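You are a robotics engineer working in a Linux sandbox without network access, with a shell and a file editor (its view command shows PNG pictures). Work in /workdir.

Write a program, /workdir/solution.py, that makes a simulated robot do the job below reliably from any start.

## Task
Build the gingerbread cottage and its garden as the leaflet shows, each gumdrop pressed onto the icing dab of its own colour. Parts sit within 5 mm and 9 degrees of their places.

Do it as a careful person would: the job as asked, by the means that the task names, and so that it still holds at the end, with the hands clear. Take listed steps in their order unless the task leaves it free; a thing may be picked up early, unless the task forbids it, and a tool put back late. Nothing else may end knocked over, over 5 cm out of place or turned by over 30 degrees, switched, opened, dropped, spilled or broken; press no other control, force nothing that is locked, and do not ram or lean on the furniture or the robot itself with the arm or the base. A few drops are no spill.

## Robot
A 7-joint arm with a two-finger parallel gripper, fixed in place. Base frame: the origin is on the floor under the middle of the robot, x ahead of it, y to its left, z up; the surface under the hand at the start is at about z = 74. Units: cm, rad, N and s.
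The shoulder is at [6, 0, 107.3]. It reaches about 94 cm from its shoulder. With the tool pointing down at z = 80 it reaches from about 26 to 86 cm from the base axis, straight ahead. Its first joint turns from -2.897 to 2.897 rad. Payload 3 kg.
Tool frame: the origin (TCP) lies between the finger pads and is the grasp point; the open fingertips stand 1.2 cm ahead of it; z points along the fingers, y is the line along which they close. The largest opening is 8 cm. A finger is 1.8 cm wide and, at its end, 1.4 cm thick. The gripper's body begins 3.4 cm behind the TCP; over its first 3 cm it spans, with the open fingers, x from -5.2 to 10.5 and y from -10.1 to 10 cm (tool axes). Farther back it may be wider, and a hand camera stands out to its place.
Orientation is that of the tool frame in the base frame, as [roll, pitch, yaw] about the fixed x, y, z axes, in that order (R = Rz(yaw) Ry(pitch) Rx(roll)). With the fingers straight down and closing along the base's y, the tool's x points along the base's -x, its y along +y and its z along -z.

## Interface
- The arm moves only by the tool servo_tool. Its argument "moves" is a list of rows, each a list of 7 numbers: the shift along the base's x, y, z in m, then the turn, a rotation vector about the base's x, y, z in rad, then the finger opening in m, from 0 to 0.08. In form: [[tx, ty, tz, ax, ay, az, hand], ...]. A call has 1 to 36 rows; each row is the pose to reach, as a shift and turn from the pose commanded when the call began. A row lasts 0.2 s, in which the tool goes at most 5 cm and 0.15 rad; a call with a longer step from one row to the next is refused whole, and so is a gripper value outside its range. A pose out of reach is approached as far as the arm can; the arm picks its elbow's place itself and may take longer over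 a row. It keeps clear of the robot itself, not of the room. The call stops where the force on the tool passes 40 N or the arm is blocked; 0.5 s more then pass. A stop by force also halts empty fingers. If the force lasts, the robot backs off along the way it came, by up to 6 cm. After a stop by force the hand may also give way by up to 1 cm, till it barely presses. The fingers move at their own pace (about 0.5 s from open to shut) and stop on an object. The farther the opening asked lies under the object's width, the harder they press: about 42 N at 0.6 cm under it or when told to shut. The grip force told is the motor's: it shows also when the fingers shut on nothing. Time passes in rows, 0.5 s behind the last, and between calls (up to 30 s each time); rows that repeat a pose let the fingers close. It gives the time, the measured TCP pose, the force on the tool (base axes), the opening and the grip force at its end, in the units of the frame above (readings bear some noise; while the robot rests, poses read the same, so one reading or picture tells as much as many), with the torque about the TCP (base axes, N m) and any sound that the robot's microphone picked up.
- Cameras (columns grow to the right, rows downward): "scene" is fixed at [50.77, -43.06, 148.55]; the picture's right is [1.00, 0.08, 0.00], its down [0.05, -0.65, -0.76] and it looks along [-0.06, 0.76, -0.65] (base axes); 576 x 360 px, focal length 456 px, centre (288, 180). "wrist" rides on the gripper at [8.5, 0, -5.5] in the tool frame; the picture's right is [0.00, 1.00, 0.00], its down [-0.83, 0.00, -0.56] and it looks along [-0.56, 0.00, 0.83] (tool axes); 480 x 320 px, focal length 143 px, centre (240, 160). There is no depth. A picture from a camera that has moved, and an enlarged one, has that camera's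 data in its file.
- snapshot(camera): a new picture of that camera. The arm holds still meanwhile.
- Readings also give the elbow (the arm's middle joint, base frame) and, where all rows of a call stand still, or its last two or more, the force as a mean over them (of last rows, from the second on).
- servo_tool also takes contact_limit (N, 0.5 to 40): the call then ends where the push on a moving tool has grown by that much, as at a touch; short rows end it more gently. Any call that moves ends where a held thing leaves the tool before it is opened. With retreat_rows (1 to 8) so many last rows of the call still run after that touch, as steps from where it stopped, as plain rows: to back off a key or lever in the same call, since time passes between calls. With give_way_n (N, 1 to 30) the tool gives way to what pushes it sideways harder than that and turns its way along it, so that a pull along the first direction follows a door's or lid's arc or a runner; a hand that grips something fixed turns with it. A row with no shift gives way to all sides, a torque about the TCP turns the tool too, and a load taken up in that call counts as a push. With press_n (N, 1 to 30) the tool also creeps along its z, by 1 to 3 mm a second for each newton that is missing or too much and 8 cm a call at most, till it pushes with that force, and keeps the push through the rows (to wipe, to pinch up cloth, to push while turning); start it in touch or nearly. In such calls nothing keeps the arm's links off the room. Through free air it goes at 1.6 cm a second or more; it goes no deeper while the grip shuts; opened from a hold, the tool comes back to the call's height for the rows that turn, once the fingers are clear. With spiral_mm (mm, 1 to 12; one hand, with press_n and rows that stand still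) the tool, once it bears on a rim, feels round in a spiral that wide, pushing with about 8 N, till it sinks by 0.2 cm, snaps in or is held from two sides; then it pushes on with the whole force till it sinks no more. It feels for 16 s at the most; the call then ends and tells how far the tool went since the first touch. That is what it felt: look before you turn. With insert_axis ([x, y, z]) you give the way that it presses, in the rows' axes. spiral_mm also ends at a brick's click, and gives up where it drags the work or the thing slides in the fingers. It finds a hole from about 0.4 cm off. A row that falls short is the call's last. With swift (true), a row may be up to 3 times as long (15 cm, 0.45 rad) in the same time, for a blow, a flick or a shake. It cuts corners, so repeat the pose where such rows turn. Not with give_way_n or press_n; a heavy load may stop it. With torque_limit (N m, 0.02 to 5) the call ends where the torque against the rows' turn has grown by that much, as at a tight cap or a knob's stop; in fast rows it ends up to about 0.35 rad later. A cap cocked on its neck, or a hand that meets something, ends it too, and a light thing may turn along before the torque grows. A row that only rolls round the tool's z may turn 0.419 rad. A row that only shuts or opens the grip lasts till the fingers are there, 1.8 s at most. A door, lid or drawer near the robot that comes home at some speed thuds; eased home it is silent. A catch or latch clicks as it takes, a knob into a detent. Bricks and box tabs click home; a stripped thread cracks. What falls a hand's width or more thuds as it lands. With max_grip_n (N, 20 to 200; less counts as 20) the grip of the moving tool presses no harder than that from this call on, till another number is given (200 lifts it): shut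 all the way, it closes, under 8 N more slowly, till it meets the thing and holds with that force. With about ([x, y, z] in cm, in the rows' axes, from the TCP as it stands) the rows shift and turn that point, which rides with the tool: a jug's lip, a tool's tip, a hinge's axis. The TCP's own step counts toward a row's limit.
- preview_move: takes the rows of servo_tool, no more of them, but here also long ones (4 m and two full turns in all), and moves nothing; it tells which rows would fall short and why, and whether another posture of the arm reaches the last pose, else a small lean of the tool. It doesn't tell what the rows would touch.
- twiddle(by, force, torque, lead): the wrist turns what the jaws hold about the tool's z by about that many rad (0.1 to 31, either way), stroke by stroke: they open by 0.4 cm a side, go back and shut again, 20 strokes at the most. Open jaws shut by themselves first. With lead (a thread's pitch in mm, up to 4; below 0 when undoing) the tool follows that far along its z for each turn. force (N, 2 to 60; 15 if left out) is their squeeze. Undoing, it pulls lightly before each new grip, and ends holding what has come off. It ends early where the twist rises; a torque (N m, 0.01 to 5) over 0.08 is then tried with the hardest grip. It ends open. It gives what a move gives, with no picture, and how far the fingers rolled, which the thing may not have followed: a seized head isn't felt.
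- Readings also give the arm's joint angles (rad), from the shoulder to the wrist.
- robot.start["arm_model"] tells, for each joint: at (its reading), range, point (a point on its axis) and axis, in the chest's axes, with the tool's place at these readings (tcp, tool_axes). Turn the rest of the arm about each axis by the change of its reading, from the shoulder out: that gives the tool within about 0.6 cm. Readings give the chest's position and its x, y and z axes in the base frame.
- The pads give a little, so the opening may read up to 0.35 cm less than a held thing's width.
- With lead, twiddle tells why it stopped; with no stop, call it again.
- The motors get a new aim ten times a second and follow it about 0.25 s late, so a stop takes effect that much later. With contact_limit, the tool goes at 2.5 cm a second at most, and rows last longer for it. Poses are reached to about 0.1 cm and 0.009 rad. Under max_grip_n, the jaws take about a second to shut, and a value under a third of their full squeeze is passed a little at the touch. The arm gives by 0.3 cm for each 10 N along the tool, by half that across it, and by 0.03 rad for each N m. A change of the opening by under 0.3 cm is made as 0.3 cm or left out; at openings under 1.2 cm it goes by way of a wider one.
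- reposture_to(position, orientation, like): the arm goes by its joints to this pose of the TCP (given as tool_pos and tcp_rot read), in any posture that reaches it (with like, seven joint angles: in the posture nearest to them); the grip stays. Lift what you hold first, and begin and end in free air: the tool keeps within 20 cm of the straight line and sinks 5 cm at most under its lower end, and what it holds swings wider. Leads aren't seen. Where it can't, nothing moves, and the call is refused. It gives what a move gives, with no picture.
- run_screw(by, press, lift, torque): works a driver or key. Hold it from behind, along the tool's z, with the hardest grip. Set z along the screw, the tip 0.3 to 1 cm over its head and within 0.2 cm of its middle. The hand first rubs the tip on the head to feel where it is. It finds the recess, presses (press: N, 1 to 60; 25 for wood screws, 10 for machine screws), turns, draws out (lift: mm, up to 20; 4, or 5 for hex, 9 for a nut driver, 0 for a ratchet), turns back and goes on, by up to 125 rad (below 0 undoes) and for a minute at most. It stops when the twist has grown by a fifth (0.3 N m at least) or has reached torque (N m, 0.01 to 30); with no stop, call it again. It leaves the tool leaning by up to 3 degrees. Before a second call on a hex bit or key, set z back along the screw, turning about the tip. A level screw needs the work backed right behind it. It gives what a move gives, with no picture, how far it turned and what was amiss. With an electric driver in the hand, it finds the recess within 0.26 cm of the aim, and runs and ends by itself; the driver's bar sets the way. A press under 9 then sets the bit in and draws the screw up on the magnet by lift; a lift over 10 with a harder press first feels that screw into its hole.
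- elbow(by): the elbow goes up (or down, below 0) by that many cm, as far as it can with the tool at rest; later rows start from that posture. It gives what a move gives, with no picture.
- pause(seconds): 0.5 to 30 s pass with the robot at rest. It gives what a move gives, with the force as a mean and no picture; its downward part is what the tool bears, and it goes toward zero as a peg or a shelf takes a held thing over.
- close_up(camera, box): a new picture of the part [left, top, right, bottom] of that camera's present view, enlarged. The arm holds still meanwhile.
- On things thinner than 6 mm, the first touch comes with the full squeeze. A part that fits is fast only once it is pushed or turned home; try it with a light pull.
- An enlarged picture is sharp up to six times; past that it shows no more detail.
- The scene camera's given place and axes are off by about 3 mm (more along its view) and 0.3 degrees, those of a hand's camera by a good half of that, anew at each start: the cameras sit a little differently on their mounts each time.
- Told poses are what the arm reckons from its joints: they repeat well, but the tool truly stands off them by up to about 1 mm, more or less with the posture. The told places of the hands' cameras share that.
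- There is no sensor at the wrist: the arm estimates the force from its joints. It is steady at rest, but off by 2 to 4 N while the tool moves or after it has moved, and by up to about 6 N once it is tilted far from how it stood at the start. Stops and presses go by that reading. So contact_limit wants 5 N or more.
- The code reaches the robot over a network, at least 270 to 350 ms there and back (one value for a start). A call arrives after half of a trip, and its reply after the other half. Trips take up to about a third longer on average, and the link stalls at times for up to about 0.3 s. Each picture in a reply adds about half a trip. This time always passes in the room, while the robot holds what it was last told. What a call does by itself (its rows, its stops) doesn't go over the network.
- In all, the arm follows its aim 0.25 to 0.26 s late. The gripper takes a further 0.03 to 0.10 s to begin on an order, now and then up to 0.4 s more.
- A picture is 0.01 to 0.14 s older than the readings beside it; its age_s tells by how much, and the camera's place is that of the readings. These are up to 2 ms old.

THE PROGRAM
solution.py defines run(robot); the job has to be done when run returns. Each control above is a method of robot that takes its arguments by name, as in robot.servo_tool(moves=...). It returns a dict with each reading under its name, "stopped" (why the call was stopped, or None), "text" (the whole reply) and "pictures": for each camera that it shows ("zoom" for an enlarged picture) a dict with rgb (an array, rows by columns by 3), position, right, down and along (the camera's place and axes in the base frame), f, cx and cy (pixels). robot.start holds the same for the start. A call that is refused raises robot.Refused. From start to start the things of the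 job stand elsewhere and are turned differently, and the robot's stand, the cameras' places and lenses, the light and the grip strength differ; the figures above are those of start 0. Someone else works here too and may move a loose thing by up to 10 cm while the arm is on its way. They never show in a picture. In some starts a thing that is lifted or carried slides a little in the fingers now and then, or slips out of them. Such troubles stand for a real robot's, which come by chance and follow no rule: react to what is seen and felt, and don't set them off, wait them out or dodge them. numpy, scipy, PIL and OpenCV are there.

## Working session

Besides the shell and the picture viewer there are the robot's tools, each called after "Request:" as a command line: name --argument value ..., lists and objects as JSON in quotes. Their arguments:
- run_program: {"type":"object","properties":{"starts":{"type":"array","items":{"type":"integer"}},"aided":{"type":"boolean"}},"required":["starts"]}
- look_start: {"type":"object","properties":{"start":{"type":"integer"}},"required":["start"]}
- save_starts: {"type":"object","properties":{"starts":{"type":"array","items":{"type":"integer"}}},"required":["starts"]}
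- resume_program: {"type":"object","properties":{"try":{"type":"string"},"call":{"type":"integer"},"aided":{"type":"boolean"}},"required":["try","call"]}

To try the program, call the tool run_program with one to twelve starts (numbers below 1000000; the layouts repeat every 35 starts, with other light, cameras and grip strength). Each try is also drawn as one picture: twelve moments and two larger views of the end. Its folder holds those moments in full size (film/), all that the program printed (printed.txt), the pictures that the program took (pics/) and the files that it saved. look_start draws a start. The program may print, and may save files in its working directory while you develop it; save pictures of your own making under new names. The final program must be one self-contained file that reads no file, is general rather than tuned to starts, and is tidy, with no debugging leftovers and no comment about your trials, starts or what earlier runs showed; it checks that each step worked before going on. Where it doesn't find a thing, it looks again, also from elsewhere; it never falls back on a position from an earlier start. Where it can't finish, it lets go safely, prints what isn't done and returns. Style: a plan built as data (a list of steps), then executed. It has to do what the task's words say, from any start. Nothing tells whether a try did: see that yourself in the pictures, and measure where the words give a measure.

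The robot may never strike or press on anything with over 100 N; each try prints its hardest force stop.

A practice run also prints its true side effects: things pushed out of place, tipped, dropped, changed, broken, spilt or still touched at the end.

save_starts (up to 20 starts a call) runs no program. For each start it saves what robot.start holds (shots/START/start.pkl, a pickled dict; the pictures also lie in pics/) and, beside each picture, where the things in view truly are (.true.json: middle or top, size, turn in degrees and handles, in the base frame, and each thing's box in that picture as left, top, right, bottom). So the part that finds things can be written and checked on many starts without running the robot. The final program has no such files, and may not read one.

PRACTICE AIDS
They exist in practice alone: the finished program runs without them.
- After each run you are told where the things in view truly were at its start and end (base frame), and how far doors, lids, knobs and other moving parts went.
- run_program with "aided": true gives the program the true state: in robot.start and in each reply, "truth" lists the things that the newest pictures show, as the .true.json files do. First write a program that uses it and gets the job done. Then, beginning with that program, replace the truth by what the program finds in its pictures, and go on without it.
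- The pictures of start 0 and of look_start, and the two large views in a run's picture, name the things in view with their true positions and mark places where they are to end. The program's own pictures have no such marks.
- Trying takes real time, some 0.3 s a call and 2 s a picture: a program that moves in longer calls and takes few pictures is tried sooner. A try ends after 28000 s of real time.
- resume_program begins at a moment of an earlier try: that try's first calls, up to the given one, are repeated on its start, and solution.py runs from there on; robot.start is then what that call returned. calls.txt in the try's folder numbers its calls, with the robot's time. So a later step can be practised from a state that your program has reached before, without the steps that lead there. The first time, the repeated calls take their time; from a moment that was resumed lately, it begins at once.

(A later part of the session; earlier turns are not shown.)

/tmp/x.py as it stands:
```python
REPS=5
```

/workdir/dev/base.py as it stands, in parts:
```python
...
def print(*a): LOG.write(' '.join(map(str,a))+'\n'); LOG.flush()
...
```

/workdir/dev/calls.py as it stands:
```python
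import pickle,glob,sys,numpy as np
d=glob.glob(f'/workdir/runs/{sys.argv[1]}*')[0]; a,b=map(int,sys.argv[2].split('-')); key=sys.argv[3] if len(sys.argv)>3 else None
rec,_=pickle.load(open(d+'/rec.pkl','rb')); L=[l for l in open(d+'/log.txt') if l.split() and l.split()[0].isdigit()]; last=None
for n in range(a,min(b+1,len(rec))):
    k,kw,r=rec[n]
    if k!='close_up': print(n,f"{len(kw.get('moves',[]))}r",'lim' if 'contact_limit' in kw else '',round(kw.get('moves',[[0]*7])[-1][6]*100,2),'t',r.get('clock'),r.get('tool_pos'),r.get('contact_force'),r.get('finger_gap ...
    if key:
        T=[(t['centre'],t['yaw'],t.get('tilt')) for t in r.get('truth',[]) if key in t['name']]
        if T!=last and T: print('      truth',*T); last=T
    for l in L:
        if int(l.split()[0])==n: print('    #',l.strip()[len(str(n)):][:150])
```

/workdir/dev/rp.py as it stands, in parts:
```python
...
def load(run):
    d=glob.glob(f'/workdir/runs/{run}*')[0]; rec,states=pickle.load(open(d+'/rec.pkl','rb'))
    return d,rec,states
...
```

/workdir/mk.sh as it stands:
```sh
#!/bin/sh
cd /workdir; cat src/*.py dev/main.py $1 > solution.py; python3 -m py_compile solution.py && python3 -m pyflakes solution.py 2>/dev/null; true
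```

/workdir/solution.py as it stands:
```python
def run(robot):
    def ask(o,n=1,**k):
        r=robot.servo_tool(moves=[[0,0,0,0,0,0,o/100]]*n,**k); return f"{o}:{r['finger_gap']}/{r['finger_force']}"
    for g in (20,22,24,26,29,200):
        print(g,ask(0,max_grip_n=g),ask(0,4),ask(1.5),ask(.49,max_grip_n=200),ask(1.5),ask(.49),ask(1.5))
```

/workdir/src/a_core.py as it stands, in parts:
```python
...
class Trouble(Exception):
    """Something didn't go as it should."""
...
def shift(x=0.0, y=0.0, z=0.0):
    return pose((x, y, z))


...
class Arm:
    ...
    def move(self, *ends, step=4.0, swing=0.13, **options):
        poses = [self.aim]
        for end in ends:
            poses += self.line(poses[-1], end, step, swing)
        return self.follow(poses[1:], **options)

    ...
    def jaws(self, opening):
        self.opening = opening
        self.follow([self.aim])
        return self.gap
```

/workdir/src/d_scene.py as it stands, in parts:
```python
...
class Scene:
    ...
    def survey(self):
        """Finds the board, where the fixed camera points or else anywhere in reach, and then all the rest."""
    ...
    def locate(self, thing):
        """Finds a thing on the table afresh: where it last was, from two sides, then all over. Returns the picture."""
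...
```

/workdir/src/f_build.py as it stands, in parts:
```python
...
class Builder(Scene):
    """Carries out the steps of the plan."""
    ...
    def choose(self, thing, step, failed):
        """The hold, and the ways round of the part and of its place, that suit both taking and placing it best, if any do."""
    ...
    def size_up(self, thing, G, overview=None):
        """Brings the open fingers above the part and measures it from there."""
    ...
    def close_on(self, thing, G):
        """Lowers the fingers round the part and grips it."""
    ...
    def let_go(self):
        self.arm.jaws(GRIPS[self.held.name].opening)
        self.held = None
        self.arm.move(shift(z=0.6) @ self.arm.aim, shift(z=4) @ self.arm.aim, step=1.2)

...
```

```bash
cd /workdir && python3 dev/x_tok.py "$(python3 -c "print('y.12 o.49 o1.5 y-.12 o.49 o1.5 '*8+'o.49 o1.5 '*12)")" && sed -i 's|out+=f"{tok}:{r\[.finger_gap.\]}/{r\[.finger_force.\]}/{r\[.clock.\]-t\[0\]:.1f} "|out+=f"{r['"'"'finger_force'"'"']} "|; s/out+=f"| {tok}(.*) "/out+=f"|{tok} "/' solution.py && tail -14 solution.py | cut -c1-170
```

```text
    s=robot.start; t=[s['clock']]; M=R.from_euler('xyz',s['tcp_rot']).as_matrix(); p0=np.array(s['tool_pos']); cur=np.zeros(6); want=np.zeros(6); o=1.5; out=''; k=0
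    for tok in 'y.12 o.49 o1.5 y-.12 o.49 o1.5 y.12 o.49 o1.5 y-.12 o.49 o1.5 y.12 o.49 o1.5 y-.12 o.49 o1.5 y.12 o.49 o1.5 y-.12 o.49 o1.5 y.12 o.49 o1.5 y-.12 o.49 o1.5
        if tok=='p':
            r=robot.close_up(camera='wrist',box=[195,180,285,240]); Image.fromarray(np.asarray(r['pictures']['zoom']['rgb']).astype('uint8')).save(f'z{k}.png'); k+=1; con
        if tok[0]=='o':
            v=[float(x) for x in tok[1:].split(',')]; o=v[-1]; r=robot.servo_tool(moves=[[0,0,0,0,0,0,x/100] for x in v])
            if o<1.2 or 'crash' in r['text']: out+=f"{r['finger_force']} "
        else:
            want['xyzuvw'.index(tok[0])]=float(tok[1:]); d=want-cur; cur=want.copy(); n=int(max(2,np.ceil(np.linalg.norm(d[:3])/.8)))
            r=robot.servo_tool(moves=[[*(M@d[:3]/100*min(1,j/(n-1))).tolist(),*(M@d[3:]*min(1,j/(n-1))).tolist(),o/100] for j in range(1,n+1)])
            if tok[0]!='z': out+=f"|{tok} "
        t[0]=r['clock']
        if 'crash' in r['text']: out+='CRASH'; break
    print(out)
```

Request:
resume_program --try "162_start192" --call 292 --aided true

```text
start 192: the program ran to its end; ended at 660 s after 49 calls; force stops 0; side effects: gb fence0 broken; bit~0/0 is still touched; picture: runs/175_start192/film.png
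truly, at the start (base frame, cm): iced cake board middle [48.1, 44.4, 75.1], turned -43.0 degrees; gingerbread side wall middle [33.3, 65.2, 78.2], turned 21.0 degrees; doorway gable middle [30.6, 72.2, 79.7], turned 21.0 degrees; gingerbread roof panel middle [22.6, 52.9, 75.0], turned 57.0 degrees; gingerbread fence middle [66.3, 35.5, 76.9], turned 45.0 degrees; gingerbread side wall middle [34.7, 61.6, 78.2], turned 21.0 degrees; window gable middle [32.0, 68.7, 79.7], turned 21.0 degrees; gingerbread roof panel middle [9.2, 71.0, 75.0], turned -91.0 degrees; gingerbread fence middle [68.9, 33.0, 76.9], turned 45.0 degrees; forked tree half middle [76.5, 25.3, 78.8], turned 45.0 degrees; pointed tree half middle [74.0, 27.9, 79.1], turned 45.0 degrees; red gingerbread door middle [71.4, 30.4, 77.3], turned 45.0 degrees; wafer roll middle [75.9, 9.5, 74.7], turned -79.0 degrees; red gumdrop middle [43.4, 24.7, 75.0], turned -80.0 degrees; yellow gumdrop middle [68.8, 47.1, 75.0], turned -6.0 degrees; green gumdrop middle [56.7, 9.2, 75.0], turned -125.0 degrees
truly, at the end (base frame, cm): iced cake board middle [48.1, 44.4, 75.1], turned -43.0 degrees; doorway gable middle [44.0, 46.4, 80.9], turned 137.0 degrees; gingerbread roof panel middle [50.2, 47.2, 83.9], turned 137.0 degrees; gingerbread fence middle [148.9, -1873.8, -5997.9], turned 45.0 degrees; gingerbread roof panel middle [44.2, 52.7, 83.9], turned 137.0 degrees; gingerbread fence middle [34.4, 44.2, 77.1], turned 137.0 degrees; forked tree half middle [58.5, 42.3, 79.0], turned 137.0 degrees; pointed tree half middle [58.5, 42.2, 80.3], turned 47.0 degrees; red gingerbread door middle [41.4, 46.1, 77.5], turned -133.0 degrees; wafer roll middle [47.1, 49.8, 86.6], turned 137.0 degrees; yellow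 gumdrop middle [68.8, 47.1, 75.0], turned -6.0 degrees; green gumdrop middle [56.7, 9.2, 75.0], turned -125.0 degrees; narrow slotted block middle [71.5, 30.5, 75.0], turned -45.0 degrees; blue sweet tile middle [63.4, 22.4, 74.5], turned -45.0 degrees; leaflet middle [68.7, 68.3, 87.3], turned -49.0 degrees
|y.12 8.8 |y-.12 8.4 |y.12 8.1 |y-.12 8.2 |y.12 8.3 |y-.12 8.3 |y.12 8.7 |y-.12 8.4 |y.12 8.3 |y-.12 8.9 |y.12 8.2 |y-.12 8.3 |y.12 7.8 |y-.12 8.3 |y.12 8.1 |y-.12 8.8 4.5 CRASH
```

Request:
resume_program --try "162_start201" --call 110 --aided true

```text
start 201: the program ran to its end; ended at 272 s after 29 calls; force stops 0; side effects: gb gable0 broken; bit~0/0 is still touched; picture: runs/176_start201/film.png
truly, at the start (base frame, cm): iced cake board middle [46.8, 31.6, 75.1], turned 46.0 degrees; gingerbread side wall middle [33.9, 53.1, 78.2], turned 54.0 degrees; doorway gable middle [27.7, 57.5, 79.7], turned 54.0 degrees; gingerbread roof panel middle [20.4, 40.4, 75.0], turned 82.0 degrees; gingerbread fence middle [64.0, 24.8, 76.9], turned 46.0 degrees; gingerbread side wall middle [37.0, 50.9, 78.2], turned 54.0 degrees; window gable middle [30.8, 55.3, 79.7], turned 54.0 degrees; gingerbread roof panel middle [19.3, 66.7, 75.0], turned 9.0 degrees; gingerbread fence middle [66.6, 22.3, 76.9], turned 46.0 degrees; forked tree half middle [74.4, 14.8, 78.8], turned 46.0 degrees; pointed tree half middle [71.8, 17.3, 79.1], turned 46.0 degrees; red gingerbread door middle [69.2, 19.8, 77.3], turned 46.0 degrees; wafer roll middle [52.7, 2.3, 74.7], turned 110.0 degrees; red gumdrop middle [63.8, 12.9, 75.5], turned 71.0 degrees; yellow gumdrop middle [59.7, 15.9, 75.5], turned 91.0 degrees; green gumdrop middle [78.9, 9.2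, 75.0], turned 172.0 degrees
truly, at the end (base frame, cm): iced cake board middle [46.8, 31.6, 75.1], turned 46.0 degrees; gingerbread side wall middle [44.1, 33.8, 78.5], turned 136.0 degrees; doorway gable middle [290.1, -1746.4, -5995.1], turned 55.0 degrees; gingerbread roof panel middle [20.4, 40.4, 75.0], turned 82.0 degrees; gingerbread fence middle [64.0, 24.8, 76.9], turned 46.0 degrees; gingerbread side wall middle [38.3, 27.7, 78.5], turned -44.0 degrees; window gable middle [37.8, 34.1, 80.9], turned 46.0 degrees; gingerbread roof panel middle [19.3, 66.7, 75.0], turned 9.0 degrees; gingerbread fence middle [66.6, 22.3, 76.9], turned 46.0 degrees; forked tree half middle [74.4, 14.8, 78.8], turned 46.0 degrees; pointed tree half middle [71.8, 17.3, 79.1], turned 46.0 degrees; red gingerbread door middle [69.2, 19.8, 77.3], turned 46.0 degrees; wafer roll middle [52.7, 2.3, 74.7], turned 110.0 degrees; red gumdrop middle [63.8, 12.9, 75.5], turned 71.0 degrees; yellow gumdrop middle [59.7, 15.9, 75.5], turned 91.0 degrees; green gumdrop middle [78.9, 9.2, 75.0], turned 172.0 degrees
|y.12 8.4 |y-.12 7.9 |y.12 8.3 |y-.12 8.0 |y.12 7.8 |y-.12 8.0 |y.12 8.4 |y-.12 7.8 |y.12 8.5 |y-.12 38.9 CRASH
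```

```bash
cd /workdir && python3 dev/calls.py 162_start201 104-111 | cut -c1-200; python3 dev/calls.py 161_start182 305-312 | cut -c1-200; python3 - <<'E'
import pickle,numpy as np
from scipy.spatial.transform import Rotation as R
for run,n,key in (('162_start201',110,'doorway'),('162_start192',292,'fence'),('161_start182',311,'forked')):
    rec,_=pickle.load(open(f'runs/{run}/rec.pkl','rb'))
    r=rec[n][2]; M=R.from_euler('xyz',r['tcp_rot']).as_matrix(); p=np.array(r['tool_pos'])
    for i in range(n,0,-1):
        t=[t for t in rec[i][2].get('truth',[]) if key in t['name']]
        if t: break
    for q in t: print(run,i,{k:v for k,v in q.items() if k not in('box',)},'y',(M.T@(np.array(q['middle'])-p)).round(2),'yaw y',np.degrees(np.arctan2(M[1,1],M[0,1])).round(1))
E
```

```text
104 1r  0.0 t 218.3 [38.17, 51.44, 96.15] [0.1, 0.8, 0.2] 0.0 31.3
105 1r  1.5 t 219.5 [38.17, 51.44, 96.15] [0.1, 0.9, 0.3] 1.5 0.0
106 34r  1.5 t 227.2 [31.79, 55.52, 91.86] [2.1, 1.4, 0.4] 1.5 0.1
107 20r  1.5 t 232.1 [27.75, 57.55, 87.33] [1.5, 0.9, 1.8] 1.5 0.1
    #  refit doorway gable 0.938 [-0.078 -0.124 0.004] [-0.011 0.001 0.006]
109 2r  1.5 t 233.9 [27.74, 57.56, 85.78] [2.0, 1.1, 1.7] 1.5 0.0
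110 5r lim 1.5 t 235.7 [27.9, 57.45, 83.77] [-0.3, 0.0, -0.1] 1.5 0.0
111 1r  0.49 t 237.2 [27.87, 57.47, 83.78] [0.0, 0.8, 0.7] 0.63 39.1
    #  SOUND heard: crash
    #  gripped 0.63 39.1
305 4r  1.5 t 412.3 [77.07, 19.67, 86.25] [4.0, -2.4, 0.8] 1.51 0.0
306 1r  0.0 t 413.7 [77.08, 19.68, 86.27] [4.0, -2.5, 0.7] 0.0 33.5
307 1r  1.5 t 414.9 [77.08, 19.68, 86.27] [4.0, -2.4, 0.9] 1.51 0.0
308 5r  1.5 t 416.7 [77.17, 19.66, 85.88] [1.4, -1.4, 1.5] 1.51 0.0
    #  refit forked tree 0.953 [0.014 0.123 0.006] [0.009 -0.0 -0.019]
310 2r  1.5 t 418.3 [77.16, 19.66, 84.26] [3.4, -1.4, 0.7] 1.51 0.0
311 5r lim 1.5 t 420.1 [77.25, 19.57, 82.28] [3.5, -0.7, 1.1] 1.51 0.1
312 1r  0.49 t 421.6 [77.23, 19.59, 82.23] [3.6, -0.4, 1.2] 0.68 21.6
    #  SOUND heard: crash
    #  gripped 0.68 21.6Traceback (most recent call last):
  File "<stdin>", line 9, in <module>
KeyError: 'middle'
```

```bash
cd /workdir && python3 - <<'E'
import pickle,numpy as np
from scipy.spatial.transform import Rotation as R
for run,n,key in (('162_start201',110,'doorway'),('162_start192',292,'fence'),('161_start182',311,'forked')):
    rec,_=pickle.load(open(f'runs/{run}/rec.pkl','rb'))
    r=rec[n][2]; M=R.from_euler('xyz',r['tcp_rot']).as_matrix(); p=np.array(r['tool_pos'])
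    for i in range(n,0,-1):
        t=[t for t in rec[i][2].get('truth',[]) if key in t['name']]
        if t: break
    for q in t:
        c=[v for k,v in q.items() if isinstance(v,list) and len(v)==3][0]
        print(run,i,{k:v for k,v in q.items() if 'box' not in k},'y',(M.T@(np.array(c)-p)).round(2),'yaw y',np.degrees(np.arctan2(M[1,1],M[0,1])).round(1))
E
```

```text
162_start201 110 {'name': 'doorway gable', 'centre': [27.6, 57.6, 79.7], 'size': [15.6, 0.6, 9.8], 'yaw': 55.0, 'tilt': 0, 'foot_top_z': [74.8, 84.6]} y [-0.03 -0.35  4.07] yaw y -35.2
162_start192 292 {'name': 'gingerbread fence', 'centre': [66.3, 35.5, 76.9], 'size': [6.0, 0.6, 4.2], 'yaw': 45.0, 'tilt': 0, 'foot_top_z': [74.8, 79.0]} y [ 1.93 -0.01  1.83] yaw y 134.9
162_start192 292 {'name': 'gingerbread fence', 'centre': [34.4, 44.2, 77.1], 'size': [6.0, 0.6, 4.2], 'yaw': 137.0, 'tilt': 0, 'foot_top_z': [75.0, 79.2]} y [17.66 28.68  6.62] yaw y 134.9
161_start182 311 {'name': 'forked tree half', 'centre': [77.2, 19.7, 78.8], 'size': [6.4, 0.6, 8.0], 'yaw': 39.0, 'tilt': 0, 'foot_top_z': [74.8, 82.8]} y [0.98 0.15 3.34] yaw y 128.0
```

```bash
cd /workdir && cat > dev/x_roll.py <<'E'
"""x_roll.py 'y,phi*n ...': closures with the pads' plane through the foot at tool-y offset y, rolled by phi about the foot"""
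import sys
open('/workdir/solution.py','w').write('''
import numpy as np
from scipy.spatial.transform import Rotation as R
def run(robot):
    s=robot.start; M=R.from_euler('xyz',s['tcp_rot']).as_matrix(); h=s['tool_pos'][2]-74.8; cur=np.zeros(6); out=''
    Y=M[:,1]; A=np.cross([0,0,1.],Y); op=%r
    ask=lambda o: robot.servo_tool(moves=[[0,0,0,0,0,0,o/100]])
    for tok in %r.split():
        a,n=tok.split('*'); y,phi,w=(list(map(float,a.split(',')))+[0])[:3]
        want=np.r_[Y*(y+phi*h),A*phi+[0,0,w]]; d=want-cur; cur=want; out+=f' | {a}:'
        if op!=1.5: ask(op)
        robot.servo_tool(moves=[[*(d[:3]/100*k).tolist(),*(d[3:]*k).tolist(),op/100] for k in (.5,1,1)])
        for k in range(int(n)):
            r=ask(.49)
            if 'crash' in r['text']: print(out,f'X at {k+1}'); return
            r2=ask(op)
            if 'crash' in r2['text']: print(out,f'X opening at {k+1}'); return
        out+=f" {n} ok {r['finger_force']}"
    print(out)
'''%(float(sys.argv[2]) if len(sys.argv)>2 else 1.5,sys.argv[1]))
E
python3 dev/x_roll.py '-.28,.03*12 -.28,-.03*12 -.28,.015*12 -.28,0*20'
```

```text
(no output)
```

Request:
resume_program --try "162_start201" --call 110 --aided true

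```text
start 201: the program ran to its end; ended at 241 s after 4 calls; force stops 0; side effects: gb gable0 broken; bit~0/0 is still touched; picture: runs/177_start201/film.png
truly, at the start (base frame, cm): iced cake board middle [46.8, 31.6, 75.1], turned 46.0 degrees; gingerbread side wall middle [33.9, 53.1, 78.2], turned 54.0 degrees; doorway gable middle [27.7, 57.5, 79.7], turned 54.0 degrees; gingerbread roof panel middle [20.4, 40.4, 75.0], turned 82.0 degrees; gingerbread fence middle [64.0, 24.8, 76.9], turned 46.0 degrees; gingerbread side wall middle [37.0, 50.9, 78.2], turned 54.0 degrees; window gable middle [30.8, 55.3, 79.7], turned 54.0 degrees; gingerbread roof panel middle [19.3, 66.7, 75.0], turned 9.0 degrees; gingerbread fence middle [66.6, 22.3, 76.9], turned 46.0 degrees; forked tree half middle [74.4, 14.8, 78.8], turned 46.0 degrees; pointed tree half middle [71.8, 17.3, 79.1], turned 46.0 degrees; red gingerbread door middle [69.2, 19.8, 77.3], turned 46.0 degrees; wafer roll middle [52.7, 2.3, 74.7], turned 110.0 degrees; red gumdrop middle [63.8, 12.9, 75.5], turned 71.0 degrees; yellow gumdrop middle [59.7, 15.9, 75.5], turned 91.0 degrees; green gumdrop middle [78.9, 9.2, 75.0], turned 172.0 degrees
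truly, at the end (base frame, cm): iced cake board middle [46.8, 31.6, 75.1], turned 46.0 degrees; gingerbread side wall middle [44.1, 33.8, 78.5], turned 136.0 degrees; doorway gable middle [290.4, -1746.6, -5995.1], turned 55.0 degrees; gingerbread roof panel middle [20.4, 40.4, 75.0], turned 82.0 degrees; gingerbread fence middle [64.0, 24.8, 76.9], turned 46.0 degrees; gingerbread side wall middle [38.3, 27.7, 78.5], turned -44.0 degrees; window gable middle [37.8, 34.1, 80.9], turned 46.0 degrees; gingerbread roof panel middle [19.3, 66.7, 75.0], turned 9.0 degrees; gingerbread fence middle [66.6, 22.3, 76.9], turned 46.0 degrees; forked tree half middle [74.4, 14.8, 78.8], turned 46.0 degrees; pointed tree half middle [71.8, 17.3, 79.1], turned 46.0 degrees; red gingerbread door middle [69.2, 19.8, 77.3], turned 46.0 degrees; wafer roll middle [52.7, 2.3, 74.7], turned 110.0 degrees; red gumdrop middle [63.8, 12.9, 75.5], turned 71.0 degrees; yellow gumdrop middle [59.7, 15.9, 75.5], turned 91.0 degrees; green gumdrop middle [78.9, 9.2, 75.0], turned 172.0 degrees
 | -.28,.03: X at 2
```

```bash
cd /workdir && python3 dev/x_roll.py '-.06,.07*12 -.06,-.07*12 -.06,.04*12 -.06,-.04*12 -.06,.02*8 -.06,0*12'
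```

```text
(no output)
```

Request:
resume_program --try "162_start192" --call 292 --aided true

```text
start 192: the program ran to its end; ended at 602 s after 2 calls; force stops 0; side effects: gb fence0 broken; bit~0/5 is still touched; picture: runs/178_start192/film.png
truly, at the start (base frame, cm): iced cake board middle [48.1, 44.4, 75.1], turned -43.0 degrees; gingerbread side wall middle [33.3, 65.2, 78.2], turned 21.0 degrees; doorway gable middle [30.6, 72.2, 79.7], turned 21.0 degrees; gingerbread roof panel middle [22.6, 52.9, 75.0], turned 57.0 degrees; gingerbread fence middle [66.3, 35.5, 76.9], turned 45.0 degrees; gingerbread side wall middle [34.7, 61.6, 78.2], turned 21.0 degrees; window gable middle [32.0, 68.7, 79.7], turned 21.0 degrees; gingerbread roof panel middle [9.2, 71.0, 75.0], turned -91.0 degrees; gingerbread fence middle [68.9, 33.0, 76.9], turned 45.0 degrees; forked tree half middle [76.5, 25.3, 78.8], turned 45.0 degrees; pointed tree half middle [74.0, 27.9, 79.1], turned 45.0 degrees; red gingerbread door middle [71.4, 30.4, 77.3], turned 45.0 degrees; wafer roll middle [75.9, 9.5, 74.7], turned -79.0 degrees; red gumdrop middle [43.4, 24.7, 75.0], turned -80.0 degrees; yellow gumdrop middle [68.8, 47.1, 75.0], turned -6.0 degrees; green gumdrop middle [56.7, 9.2, 75.0], turned -125.0 degrees
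truly, at the end (base frame, cm): iced cake board middle [48.1, 44.4, 75.1], turned -43.0 degrees; doorway gable middle [44.0, 46.4, 80.9], turned 137.0 degrees; gingerbread roof panel middle [50.2, 47.2, 83.9], turned 137.0 degrees; gingerbread fence middle [148.8, -1873.7, -5997.9], turned 45.0 degrees; gingerbread roof panel middle [44.2, 52.7, 83.9], turned 137.0 degrees; gingerbread fence middle [34.4, 44.2, 77.1], turned 137.0 degrees; forked tree half middle [58.5, 42.3, 79.0], turned 137.0 degrees; pointed tree half middle [58.5, 42.2, 80.3], turned 47.0 degrees; red gingerbread door middle [41.4, 46.1, 77.5], turned -133.0 degrees; wafer roll middle [47.1, 49.8, 86.6], turned 137.0 degrees; yellow gumdrop middle [68.8, 47.1, 75.0], turned -6.0 degrees; green gumdrop middle [56.7, 9.2, 75.0], turned -125.0 degrees; narrow slotted block middle [71.4, 30.4, 75.0], turned -45.0 degrees; blue sweet tile middle [63.4, 22.4, 74.5], turned -45.0 degrees; leaflet middle [68.7, 68.3, 87.3], turned -49.0 degrees
 | -.06,.07: X at 1
```

```bash
cd /workdir && cat > solution.py <<'E'
def run(robot):
    def ask(o,n=1,**k):
        r=robot.servo_tool(moves=[[0,0,0,0,0,0,o/100]]*n,**k); return r['finger_gap']
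    for big in (2.0,2.5,3,3.5,4,5,6,7,8):
        out=f'{big}:'
        for rep in range(2):
            ask(0); out+=' |'
            for k in range(5):
                g=ask(big); a=ask(1.5); out+=f' {a}>{ask(.49)}'
        print(out)
E
```

```text
(no output)
```

Request:
run_program --starts '[192,196]' --aided true

```text
start 192: the program ran to its end; ended at 362 s after 288 calls; force stops 0; side effects: none; picture: runs/179_start192/film.png
truly, at the start (base frame, cm): iced cake board middle [48.1, 44.4, 75.1], turned -43.0 degrees; gingerbread side wall middle [33.3, 65.2, 78.2], turned 21.0 degrees; doorway gable middle [30.6, 72.2, 79.7], turned 21.0 degrees; gingerbread roof panel middle [22.6, 52.9, 75.0], turned 57.0 degrees; gingerbread fence middle [66.3, 35.5, 76.9], turned 45.0 degrees; gingerbread side wall middle [34.7, 61.6, 78.2], turned 21.0 degrees; window gable middle [32.0, 68.7, 79.7], turned 21.0 degrees; gingerbread roof panel middle [9.2, 71.0, 75.0], turned -91.0 degrees; gingerbread fence middle [68.9, 33.0, 76.9], turned 45.0 degrees; forked tree half middle [76.5, 25.3, 78.8], turned 45.0 degrees; pointed tree half middle [74.0, 27.9, 79.1], turned 45.0 degrees; red gingerbread door middle [71.4, 30.4, 77.3], turned 45.0 degrees; wafer roll middle [75.9, 9.5, 74.7], turned -79.0 degrees; red gumdrop middle [43.4, 24.7, 75.0], turned -80.0 degrees; yellow gumdrop middle [68.8, 47.1, 75.0], turned -6.0 degrees; green gumdrop middle [56.7, 9.2, 75.0], turned -125.0 degrees
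truly, at the end (base frame, cm): iced cake board middle [48.1, 44.4, 75.1], turned -43.0 degrees; gingerbread side wall middle [33.3, 65.2, 78.2], turned 21.0 degrees; doorway gable middle [30.6, 72.2, 79.7], turned 21.0 degrees; gingerbread roof panel middle [22.6, 52.9, 75.0], turned 57.0 degrees; gingerbread fence middle [66.3, 35.5, 76.9], turned 45.0 degrees; gingerbread side wall middle [34.7, 61.6, 78.2], turned 21.0 degrees; window gable middle [32.0, 68.7, 79.7], turned 21.0 degrees; gingerbread roof panel middle [9.2, 71.0, 75.0], turned -91.0 degrees; gingerbread fence middle [68.9, 33.0, 76.9], turned 45.0 degrees; forked tree half middle [76.5, 25.3, 78.8], turned 45.0 degrees; pointed tree half middle [74.0, 27.9, 79.1], turned 45.0 degrees; red gingerbread door middle [71.4, 30.4, 77.3], turned 45.0 degrees; wafer roll middle [75.9, 9.5, 74.7], turned -79.0 degrees; red gumdrop middle [43.4, 24.7, 75.0], turned -80.0 degrees; yellow gumdrop middle [68.8, 47.1, 75.0], turned -6.0 degrees; green gumdrop middle [56.7, 9.2, 75.0], turned -125.0 degrees
2.0: | 1.49>0.4 1.49>0.4 1.49>0.4 1.49>0.4 1.49>0.4 | 1.49>0.4 1.49>0.4 1.49>0.4 1.49>0.4 1.49>0.4
2.5: | 1.49>0.4 1.49>0.4 1.49>0.4 1.49>0.4 1.49>0.4 | 1.49>0.4 1.49>0.4 1.49>0.4 1.49>0.4 1.49>0.4
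3: | 1.49>0.4 1.49>0.4 1.49>0.4 1.49>0.4 1.49>0.4 | 1.49>0.4 1.49>0.4 1.49>0.4 1.49>0.4 1.49>0.4
3.5: | 1.49>0.4 1.49>0.4 1.49>0.4 1.49>0.4 1.49>0.4 | 1.49>0.4 1.49>0.4 1.49>0.4 1.49>0.4 1.49>0.4
4: | 1.49>0.4 1.49>0.4 1.49>0.4 1.49>0.4 1.49>0.4 | 1.49>0.4 1.49>0.4 1.49>0.4 1.49>0.4 1.49>0.4
5: | 1.52>0.43 1.49>0.4 1.49>0.4 1.49>0.56 1.52>0.46 | 1.49>0.4 1.49>0.56 1.49>0.59 1.49>0.56 1.55>0.46
6: | 1.52>0.43 1.55>0.49 1.49>0.56 1.55>0.49 1.49>0.4 | 1.49>0.56 1.55>0.49 1.55>0.49 1.55>0.49 1.49>0.53
7: | 1.49>0.53 1.52>0.43 1.49>0.59 1.49>0.56 1.49>0.56 | 1.49>0.4 1.52>0.43 1.45>0.49 1.52>0.4 1.52>0.43
8: | 1.55>0.46 1.45>0.53 1.52>0.43 1.49>0.56 1.49>0.56 | 1.49>0.53 1.49>0.4 1.52>0.46 1.52>0.46 1.45>0.53

start 196: the program ran to its end; ended at 373 s after 288 calls; force stops 0; side effects: none; picture: runs/179_start196/film.png
truly, at the start (base frame, cm): iced cake board middle [54.6, 42.7, 75.1], turned -49.0 degrees; gingerbread side wall middle [40.7, 66.6, 78.2], turned 37.0 degrees; doorway gable middle [36.1, 72.6, 79.7], turned 37.0 degrees; gingerbread roof panel middle [28.5, 51.8, 75.0], turned -36.0 degrees; gingerbread fence middle [78.2, 33.3, 76.9], turned 33.0 degrees; gingerbread side wall middle [43.0, 63.6, 78.2], turned 37.0 degrees; window gable middle [38.4, 69.6, 79.7], turned 37.0 degrees; gingerbread roof panel middle [9.3, 67.2, 75.0], turned 99.0 degrees; gingerbread fence middle [80.1, 30.3, 76.9], turned 33.0 degrees; forked tree half middle [86.0, 21.2, 78.8], turned 33.0 degrees; pointed tree half middle [84.0, 24.2, 79.1], turned 33.0 degrees; red gingerbread door middle [82.1, 27.3, 77.3], turned 33.0 degrees; wafer roll middle [71.3, 0.2, 74.7], turned 0.0 degrees; red gumdrop middle [67.7, 15.0, 75.3], turned -131.0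 degrees; yellow gumdrop middle [41.1, 31.9, 75.0], turned -5.0 degrees; green gumdrop middle [60.1, 19.2, 75.0], turned 58.0 degrees
truly, at the end (base frame, cm): iced cake board middle [54.6, 42.7, 75.1], turned -49.0 degrees; gingerbread side wall middle [40.7, 66.6, 78.2], turned 37.0 degrees; doorway gable middle [36.1, 72.6, 79.7], turned 37.0 degrees; gingerbread roof panel middle [28.5, 51.8, 75.0], turned -36.0 degrees; gingerbread fence middle [78.2, 33.3, 76.9], turned 33.0 degrees; gingerbread side wall middle [43.0, 63.6, 78.2], turned 37.0 degrees; window gable middle [38.4, 69.6, 79.7], turned 37.0 degrees; gingerbread roof panel middle [9.3, 67.2, 75.0], turned 99.0 degrees; gingerbread fence middle [80.1, 30.3, 76.9], turned 33.0 degrees; forked tree half middle [86.0, 21.2, 78.8], turned 33.0 degrees; pointed tree half middle [84.0, 24.2, 79.1], turned 33.0 degrees; red gingerbread door middle [82.1, 27.3, 77.3], turned 33.0 degrees; wafer roll middle [71.3, 0.2, 74.7], turned 0.0 degrees; red gumdrop middle [67.7, 15.0, 75.3], turned -131.0 degrees; yellow gumdrop middle [41.1, 31.9, 75.0], turned -5.0 degrees; green gumdrop middle [60.1, 19.2, 75.0], turned 58.0 degrees
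2.0: | 1.49>0.41 1.49>0.41 1.49>0.41 1.49>0.41 1.49>0.41 | 1.49>0.41 1.49>0.41 1.49>0.41 1.49>0.41 1.49>0.41
2.5: | 1.49>0.41 1.49>0.41 1.49>0.41 1.49>0.41 1.49>0.41 | 1.49>0.41 1.49>0.41 1.49>0.41 1.49>0.41 1.49>0.41
3: | 1.49>0.41 1.49>0.41 1.49>0.41 1.49>0.41 1.49>0.41 | 1.49>0.41 1.49>0.41 1.49>0.41 1.49>0.41 1.49>0.41
3.5: | 1.49>0.41 1.49>0.41 1.49>0.41 1.49>0.41 1.49>0.41 | 1.49>0.41 1.49>0.41 1.49>0.41 1.49>0.41 1.49>0.41
4: | 1.49>0.41 1.49>0.41 1.49>0.41 1.49>0.41 1.49>0.41 | 1.49>0.41 1.49>0.41 1.49>0.41 1.49>0.41 1.49>0.41
5: | 1.51>0.46 1.46>0.53 1.54>0.48 1.49>0.41 1.56>0.5 | 1.46>0.53 1.46>0.55 1.56>0.5 1.56>0.48 1.51>0.41
6: | 1.51>0.43 1.49>0.41 1.46>0.53 1.49>0.41 1.46>0.55 | 1.46>0.5 1.56>0.48 1.54>0.48 1.54>0.48 1.46>0.55
7: | 1.51>0.41 1.51>0.43 1.54>0.48 1.54>0.48 1.49>0.55 | 1.56>0.5 1.56>0.48 1.49>0.58 1.56>0.53 1.46>0.55
8: | 1.49>0.41 1.56>0.5 1.56>0.5 1.49>0.38 1.46>0.5 | 1.49>0.41 1.56>0.5 1.49>0.58 1.46>0.53 1.54>0.46
```

```bash
cd /workdir && cat > dev/x_trim.py <<'E'
"""x_trim.py y phi 'lo-hi*n@open ...'"""
import sys
open('/workdir/solution.py','w').write('''
import numpy as np
from scipy.spatial.transform import Rotation as R
def run(robot):
    s=robot.start; M=R.from_euler('xyz',s['tcp_rot']).as_matrix(); h=s['tool_pos'][2]-74.8; cur=[np.zeros(6)]; out=''
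    Y=M[:,1]; A=np.cross([0,0,1.],Y); y,phi=%s,%s
    ask=lambda o: robot.servo_tool(moves=[[0,0,0,0,0,0,o/100]])
    def go(p,z,op):
        want=np.r_[Y*(y+p*h)+[0,0,z],A*p]; d=want-cur[0]; cur[0]=want
        robot.servo_tool(moves=[[*(d[:3]/100*k).tolist(),*(d[3:]*k).tolist(),op/100] for k in (.25,.5,.75,1,1)])
    op=1.5; go(0,0,op)
    for tok in %r.split():
        a,n=tok.split('*'); n,o2=n.split('@'); lo,hi=map(float,a.split('-')); go(0,0,op); go(0,4,op); op=float(o2)
        for t in range(40):
            ask(0 if hi<.42 else 6); ask(op); g=ask(.49)['finger_gap']
            if lo<=g<=hi: break
        ask(op); go(0,0,op); out+=f' | {g}({t})@{op}:'
        for p in (0,phi,-phi):
            go(p,0,op)
            for k in range(int(n)):
                r=ask(.49)
                if 'crash' in r['text']: print(out,f'X at {p} {k+1}'); return
                ask(op)
            out+=f" {r['finger_force']}"
    print(out)
'''%tuple(sys.argv[1:4]))
E
python3 dev/x_trim.py -.06 .06 '.52-.54*6@1.5 .48-.51*8@1.5 .45-.47*6@1.5 .38-.41*5@3.0 .38-.41*5@2.0 .42-.44*5@1.5 .38-.41*5@1.5'
```

```text
(no output)
```

Request:
resume_program --try "162_start192" --call 292 --aided true

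```text
start 192: the program ran to its end; ended at 640 s after 30 calls; force stops 0; side effects: gb fence0 broken; bit~0/5 is still touched; picture: runs/180_start192/film.png
truly, at the start (base frame, cm): iced cake board middle [48.1, 44.4, 75.1], turned -43.0 degrees; gingerbread side wall middle [33.3, 65.2, 78.2], turned 21.0 degrees; doorway gable middle [30.6, 72.2, 79.7], turned 21.0 degrees; gingerbread roof panel middle [22.6, 52.9, 75.0], turned 57.0 degrees; gingerbread fence middle [66.3, 35.5, 76.9], turned 45.0 degrees; gingerbread side wall middle [34.7, 61.6, 78.2], turned 21.0 degrees; window gable middle [32.0, 68.7, 79.7], turned 21.0 degrees; gingerbread roof panel middle [9.2, 71.0, 75.0], turned -91.0 degrees; gingerbread fence middle [68.9, 33.0, 76.9], turned 45.0 degrees; forked tree half middle [76.5, 25.3, 78.8], turned 45.0 degrees; pointed tree half middle [74.0, 27.9, 79.1], turned 45.0 degrees; red gingerbread door middle [71.4, 30.4, 77.3], turned 45.0 degrees; wafer roll middle [75.9, 9.5, 74.7], turned -79.0 degrees; red gumdrop middle [43.4, 24.7, 75.0], turned -80.0 degrees; yellow gumdrop middle [68.8, 47.1, 75.0], turned -6.0 degrees; green gumdrop middle [56.7, 9.2, 75.0], turned -125.0 degrees
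truly, at the end (base frame, cm): iced cake board middle [48.1, 44.4, 75.1], turned -43.0 degrees; doorway gable middle [44.0, 46.4, 80.9], turned 137.0 degrees; gingerbread roof panel middle [50.2, 47.2, 83.9], turned 137.0 degrees; gingerbread fence middle [148.9, -1873.8, -5997.9], turned 45.0 degrees; gingerbread roof panel middle [44.2, 52.7, 83.9], turned 137.0 degrees; gingerbread fence middle [34.4, 44.2, 77.1], turned 137.0 degrees; forked tree half middle [58.5, 42.3, 79.0], turned 137.0 degrees; pointed tree half middle [58.5, 42.2, 80.3], turned 47.0 degrees; red gingerbread door middle [41.4, 46.1, 77.5], turned -133.0 degrees; wafer roll middle [47.1, 49.8, 86.6], turned 137.0 degrees; yellow gumdrop middle [68.8, 47.1, 75.0], turned -6.0 degrees; green gumdrop middle [56.7, 9.2, 75.0], turned -125.0 degrees; narrow slotted block middle [71.4, 30.4, 75.0], turned -45.0 degrees; blue sweet tile middle [63.4, 22.4, 74.5], turned -45.0 degrees; leaflet middle [68.7, 68.3, 87.3], turned -49.0 degrees
 | 0.53(6)@1.5: X at 0 2
```

```bash
cd /workdir && python3 dev/x_trim.py -.28 .03 '.52-.54*6@1.5 .48-.51*8@1.5 .45-.47*6@1.5 .38-.41*5@3.0 .38-.41*5@2.0 .42-.44*5@1.5 .38-.41*5@1.5'
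```

```text
(no output)
```

Request:
resume_program --try "162_start201" --call 110 --aided true

```text
start 201: the program ran to its end; ended at 274 s after 27 calls; force stops 0; side effects: gb gable0 broken; bit~0/0 is still touched; picture: runs/181_start201/film.png
truly, at the start (base frame, cm): iced cake board middle [46.8, 31.6, 75.1], turned 46.0 degrees; gingerbread side wall middle [33.9, 53.1, 78.2], turned 54.0 degrees; doorway gable middle [27.7, 57.5, 79.7], turned 54.0 degrees; gingerbread roof panel middle [20.4, 40.4, 75.0], turned 82.0 degrees; gingerbread fence middle [64.0, 24.8, 76.9], turned 46.0 degrees; gingerbread side wall middle [37.0, 50.9, 78.2], turned 54.0 degrees; window gable middle [30.8, 55.3, 79.7], turned 54.0 degrees; gingerbread roof panel middle [19.3, 66.7, 75.0], turned 9.0 degrees; gingerbread fence middle [66.6, 22.3, 76.9], turned 46.0 degrees; forked tree half middle [74.4, 14.8, 78.8], turned 46.0 degrees; pointed tree half middle [71.8, 17.3, 79.1], turned 46.0 degrees; red gingerbread door middle [69.2, 19.8, 77.3], turned 46.0 degrees; wafer roll middle [52.7, 2.3, 74.7], turned 110.0 degrees; red gumdrop middle [63.8, 12.9, 75.5], turned 71.0 degrees; yellow gumdrop middle [59.7, 15.9, 75.5], turned 91.0 degrees; green gumdrop middle [78.9, 9.2, 75.0], turned 172.0 degrees
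truly, at the end (base frame, cm): iced cake board middle [46.8, 31.6, 75.1], turned 46.0 degrees; gingerbread side wall middle [44.1, 33.8, 78.5], turned 136.0 degrees; doorway gable middle [290.2, -1746.5, -5995.1], turned 55.0 degrees; gingerbread roof panel middle [20.4, 40.4, 75.0], turned 82.0 degrees; gingerbread fence middle [64.0, 24.8, 76.9], turned 46.0 degrees; gingerbread side wall middle [38.3, 27.7, 78.5], turned -44.0 degrees; window gable middle [37.8, 34.1, 80.9], turned 46.0 degrees; gingerbread roof panel middle [19.3, 66.7, 75.0], turned 9.0 degrees; gingerbread fence middle [66.6, 22.3, 76.9], turned 46.0 degrees; forked tree half middle [74.4, 14.8, 78.8], turned 46.0 degrees; pointed tree half middle [71.8, 17.3, 79.1], turned 46.0 degrees; red gingerbread door middle [69.2, 19.8, 77.3], turned 46.0 degrees; wafer roll middle [52.7, 2.3, 74.7], turned 110.0 degrees; red gumdrop middle [63.8, 12.9, 75.5], turned 71.0 degrees; yellow gumdrop middle [59.7, 15.9, 75.5], turned 91.0 degrees; green gumdrop middle [78.9, 9.2, 75.0], turned 172.0 degrees
 | 0.54(5)@1.5: X at 0 2
```

```bash
cd /workdir && cat > dev/x_xz.py <<'E'
"""x_xz.py y 'dx,dz,tilt*n ...': centred closures at shifts along the plate (dx), up (dz), and added tilt about tool y"""
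import sys
open('/workdir/solution.py','w').write('''
import numpy as np
from scipy.spatial.transform import Rotation as R
def run(robot):
    s=robot.start; M=R.from_euler('xyz',s['tcp_rot']).as_matrix(); cur=np.zeros(6); out=''
    Y=M[:,1]; X=M[:,0]*[1,1,0]; X/=np.linalg.norm(X); op=1.5; y=%s
    ask=lambda o: robot.servo_tool(moves=[[0,0,0,0,0,0,o/100]])
    for tok in %r.split():
        a,n=tok.split('*'); dx,dz,t=(list(map(float,a.split(',')))+[0])[:3]
        want=np.r_[Y*y+X*dx+[0,0,dz],Y*t]; d=want-cur; cur=want; out+=f' | {a}:'
        robot.servo_tool(moves=[[*(d[:3]/100*k).tolist(),*(d[3:]*k).tolist(),op/100] for k in (.2,.4,.6,.8,1,1)])
        for k in range(int(n)):
            r=ask(.49)
            if 'crash' in r['text']: print(out,f'X at {k+1}'); return
            r2=ask(op)
        out+=f" {n} ok {r['finger_force']}"
    print(out)
'''%tuple(sys.argv[1:3]))
E
python3 dev/x_xz.py -.04 '2.3,-.3*8 2.3,0*8 1.5,0*8 .75,0*8 0,-.4*8 0,.4*8 .3,0*8 -.3,0*8 .1,0*8 0,-.1*8 0,0*8'
```

```text
(no output)
```

Request:
resume_program --try "162_start192" --call 292 --aided true

```text
start 192: the program ran to its end; ended at 602 s after 2 calls; force stops 0; side effects: gb fence0 broken; bit~0/0 is still touched; bit~0/6 is still touched; gb tree0 is still touched; picture: runs/182_start192/film.png
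truly, at the start (base frame, cm): iced cake board middle [48.1, 44.4, 75.1], turned -43.0 degrees; gingerbread side wall middle [33.3, 65.2, 78.2], turned 21.0 degrees; doorway gable middle [30.6, 72.2, 79.7], turned 21.0 degrees; gingerbread roof panel middle [22.6, 52.9, 75.0], turned 57.0 degrees; gingerbread fence middle [66.3, 35.5, 76.9], turned 45.0 degrees; gingerbread side wall middle [34.7, 61.6, 78.2], turned 21.0 degrees; window gable middle [32.0, 68.7, 79.7], turned 21.0 degrees; gingerbread roof panel middle [9.2, 71.0, 75.0], turned -91.0 degrees; gingerbread fence middle [68.9, 33.0, 76.9], turned 45.0 degrees; forked tree half middle [76.5, 25.3, 78.8], turned 45.0 degrees; pointed tree half middle [74.0, 27.9, 79.1], turned 45.0 degrees; red gingerbread door middle [71.4, 30.4, 77.3], turned 45.0 degrees; wafer roll middle [75.9, 9.5, 74.7], turned -79.0 degrees; red gumdrop middle [43.4, 24.7, 75.0], turned -80.0 degrees; yellow gumdrop middle [68.8, 47.1, 75.0], turned -6.0 degrees; green gumdrop middle [56.7, 9.2, 75.0], turned -125.0 degrees
truly, at the end (base frame, cm): iced cake board middle [48.1, 44.4, 75.1], turned -43.0 degrees; doorway gable middle [44.0, 46.4, 80.9], turned 137.0 degrees; gingerbread roof panel middle [50.2, 47.2, 83.9], turned 137.0 degrees; gingerbread fence middle [148.9, -1873.8, -5997.9], turned 45.0 degrees; gingerbread roof panel middle [44.2, 52.7, 83.9], turned 137.0 degrees; gingerbread fence middle [34.4, 44.2, 77.1], turned 137.0 degrees; forked tree half middle [58.4, 42.2, 79.0], turned 137.0 degrees; pointed tree half middle [58.5, 42.2, 80.3], turned 47.0 degrees; red gingerbread door middle [41.4, 46.1, 77.5], turned -133.0 degrees; wafer roll middle [47.1, 49.8, 86.6], turned 137.0 degrees; green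 gumdrop middle [56.7, 9.2, 75.0], turned -125.0 degrees; purple gumdrop middle [73.6, 38.4, 75.0], turned -65.0 degrees; narrow slotted block middle [71.4, 30.4, 75.0], turned -45.0 degrees; blue sweet tile middle [63.4, 22.4, 74.5], turned -45.0 degrees; leaflet middle [68.7, 68.3, 87.3], turned -49.0 degrees
 | 2.3,-.3: X at 1
```

```bash
cd /workdir && python3 dev/x_xz.py -.28 '0,-1.2*8 0,-.8*8 1.5,-1.6*8 1.5,-1*8 0,-.4*8 0,.4*8 .3,0*8 -.3,0*8 .1,0*8 0,-.1*8 0,0*8'
```

```text
(no output)
```

Request:
resume_program --try "162_start201" --call 110 --aided true

```text
start 201: the program ran to its end; ended at 245 s after 6 calls; force stops 0; side effects: gb gable0 broken; bit~0/0 is still touched; bit~0/6 is still touched; picture: runs/183_start201/film.png
truly, at the start (base frame, cm): iced cake board middle [46.8, 31.6, 75.1], turned 46.0 degrees; gingerbread side wall middle [33.9, 53.1, 78.2], turned 54.0 degrees; doorway gable middle [27.7, 57.5, 79.7], turned 54.0 degrees; gingerbread roof panel middle [20.4, 40.4, 75.0], turned 82.0 degrees; gingerbread fence middle [64.0, 24.8, 76.9], turned 46.0 degrees; gingerbread side wall middle [37.0, 50.9, 78.2], turned 54.0 degrees; window gable middle [30.8, 55.3, 79.7], turned 54.0 degrees; gingerbread roof panel middle [19.3, 66.7, 75.0], turned 9.0 degrees; gingerbread fence middle [66.6, 22.3, 76.9], turned 46.0 degrees; forked tree half middle [74.4, 14.8, 78.8], turned 46.0 degrees; pointed tree half middle [71.8, 17.3, 79.1], turned 46.0 degrees; red gingerbread door middle [69.2, 19.8, 77.3], turned 46.0 degrees; wafer roll middle [52.7, 2.3, 74.7], turned 110.0 degrees; red gumdrop middle [63.8, 12.9, 75.5], turned 71.0 degrees; yellow gumdrop middle [59.7, 15.9, 75.5], turned 91.0 degrees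; green gumdrop middle [78.9, 9.2, 75.0], turned 172.0 degrees
truly, at the end (base frame, cm): iced cake board middle [46.8, 31.6, 75.1], turned 46.0 degrees; gingerbread side wall middle [44.1, 33.8, 78.5], turned 136.0 degrees; doorway gable middle [290.2, -1746.5, -5995.1], turned 55.0 degrees; gingerbread roof panel middle [20.4, 40.4, 75.0], turned 82.0 degrees; gingerbread fence middle [64.0, 24.8, 76.9], turned 46.0 degrees; gingerbread side wall middle [38.3, 27.7, 78.5], turned -44.0 degrees; window gable middle [37.8, 34.1, 80.9], turned 46.0 degrees; gingerbread roof panel middle [19.3, 66.7, 75.0], turned 9.0 degrees; gingerbread fence middle [66.6, 22.3, 76.9], turned 46.0 degrees; forked tree half middle [74.4, 14.8, 78.8], turned 46.0 degrees; pointed tree half middle [71.8, 17.3, 79.1], turned 46.0 degrees; red gingerbread door middle [69.2, 19.8, 77.3], turned 46.0 degrees; wafer roll middle [52.7, 2.3, 74.7], turned 110.0 degrees; red gumdrop middle [63.8, 12.9, 75.5], turned 71.0 degrees; yellow gumdrop middle [59.7, 15.9, 75.5], turned 91.0 degrees; green gumdrop middle [78.9, 9.2, 75.0], turned 172.0 degrees
 | 0,-1.2: X at 3
```

```bash
cd /workdir && cat > dev/x_weak.py <<'E'

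def _run(robot):
    b=Builder(robot); arm=b.arm; b.survey(); seen=[]; used=[]; line=''
    for step in PLAN:
        thing=next(t for t in b.things if t.name==step.part and t not in used); used.append(thing)
        if not thing.on_edge: continue
        line+=' | '+thing.name[:5]; arm.heard=''
        try:
            if thing.carrier not in seen: b.locate(thing.carrier); seen.append(thing.carrier)
            choice=b.choose(thing,step,[])
            if choice is None: continue
            G,turn,_=choice; thing.T=thing.T@turn; n=0
            b.size_up(thing,G); b.close_on(thing,G); f=arm.grip_force
            for n in range(1,REPS):
                arm.jaws(1.5); arm.jaws(.49)
                if 'crash' in arm.heard: raise Trouble('x')
            line+=f' {f}'; b.let_go()
        except Trouble as e:
            line+=f" X{n+1}" if 'crash' in arm.heard else ' ?'; b.held=None; arm.jaws(1.5); arm.move(shift(z=4)@arm.aim,step=1.2)
    print(line)
E
echo 'REPS=14' > /tmp/x.py; ./mk.sh "dev/x_weak.py /tmp/x.py"
```

```text
(no output)
```

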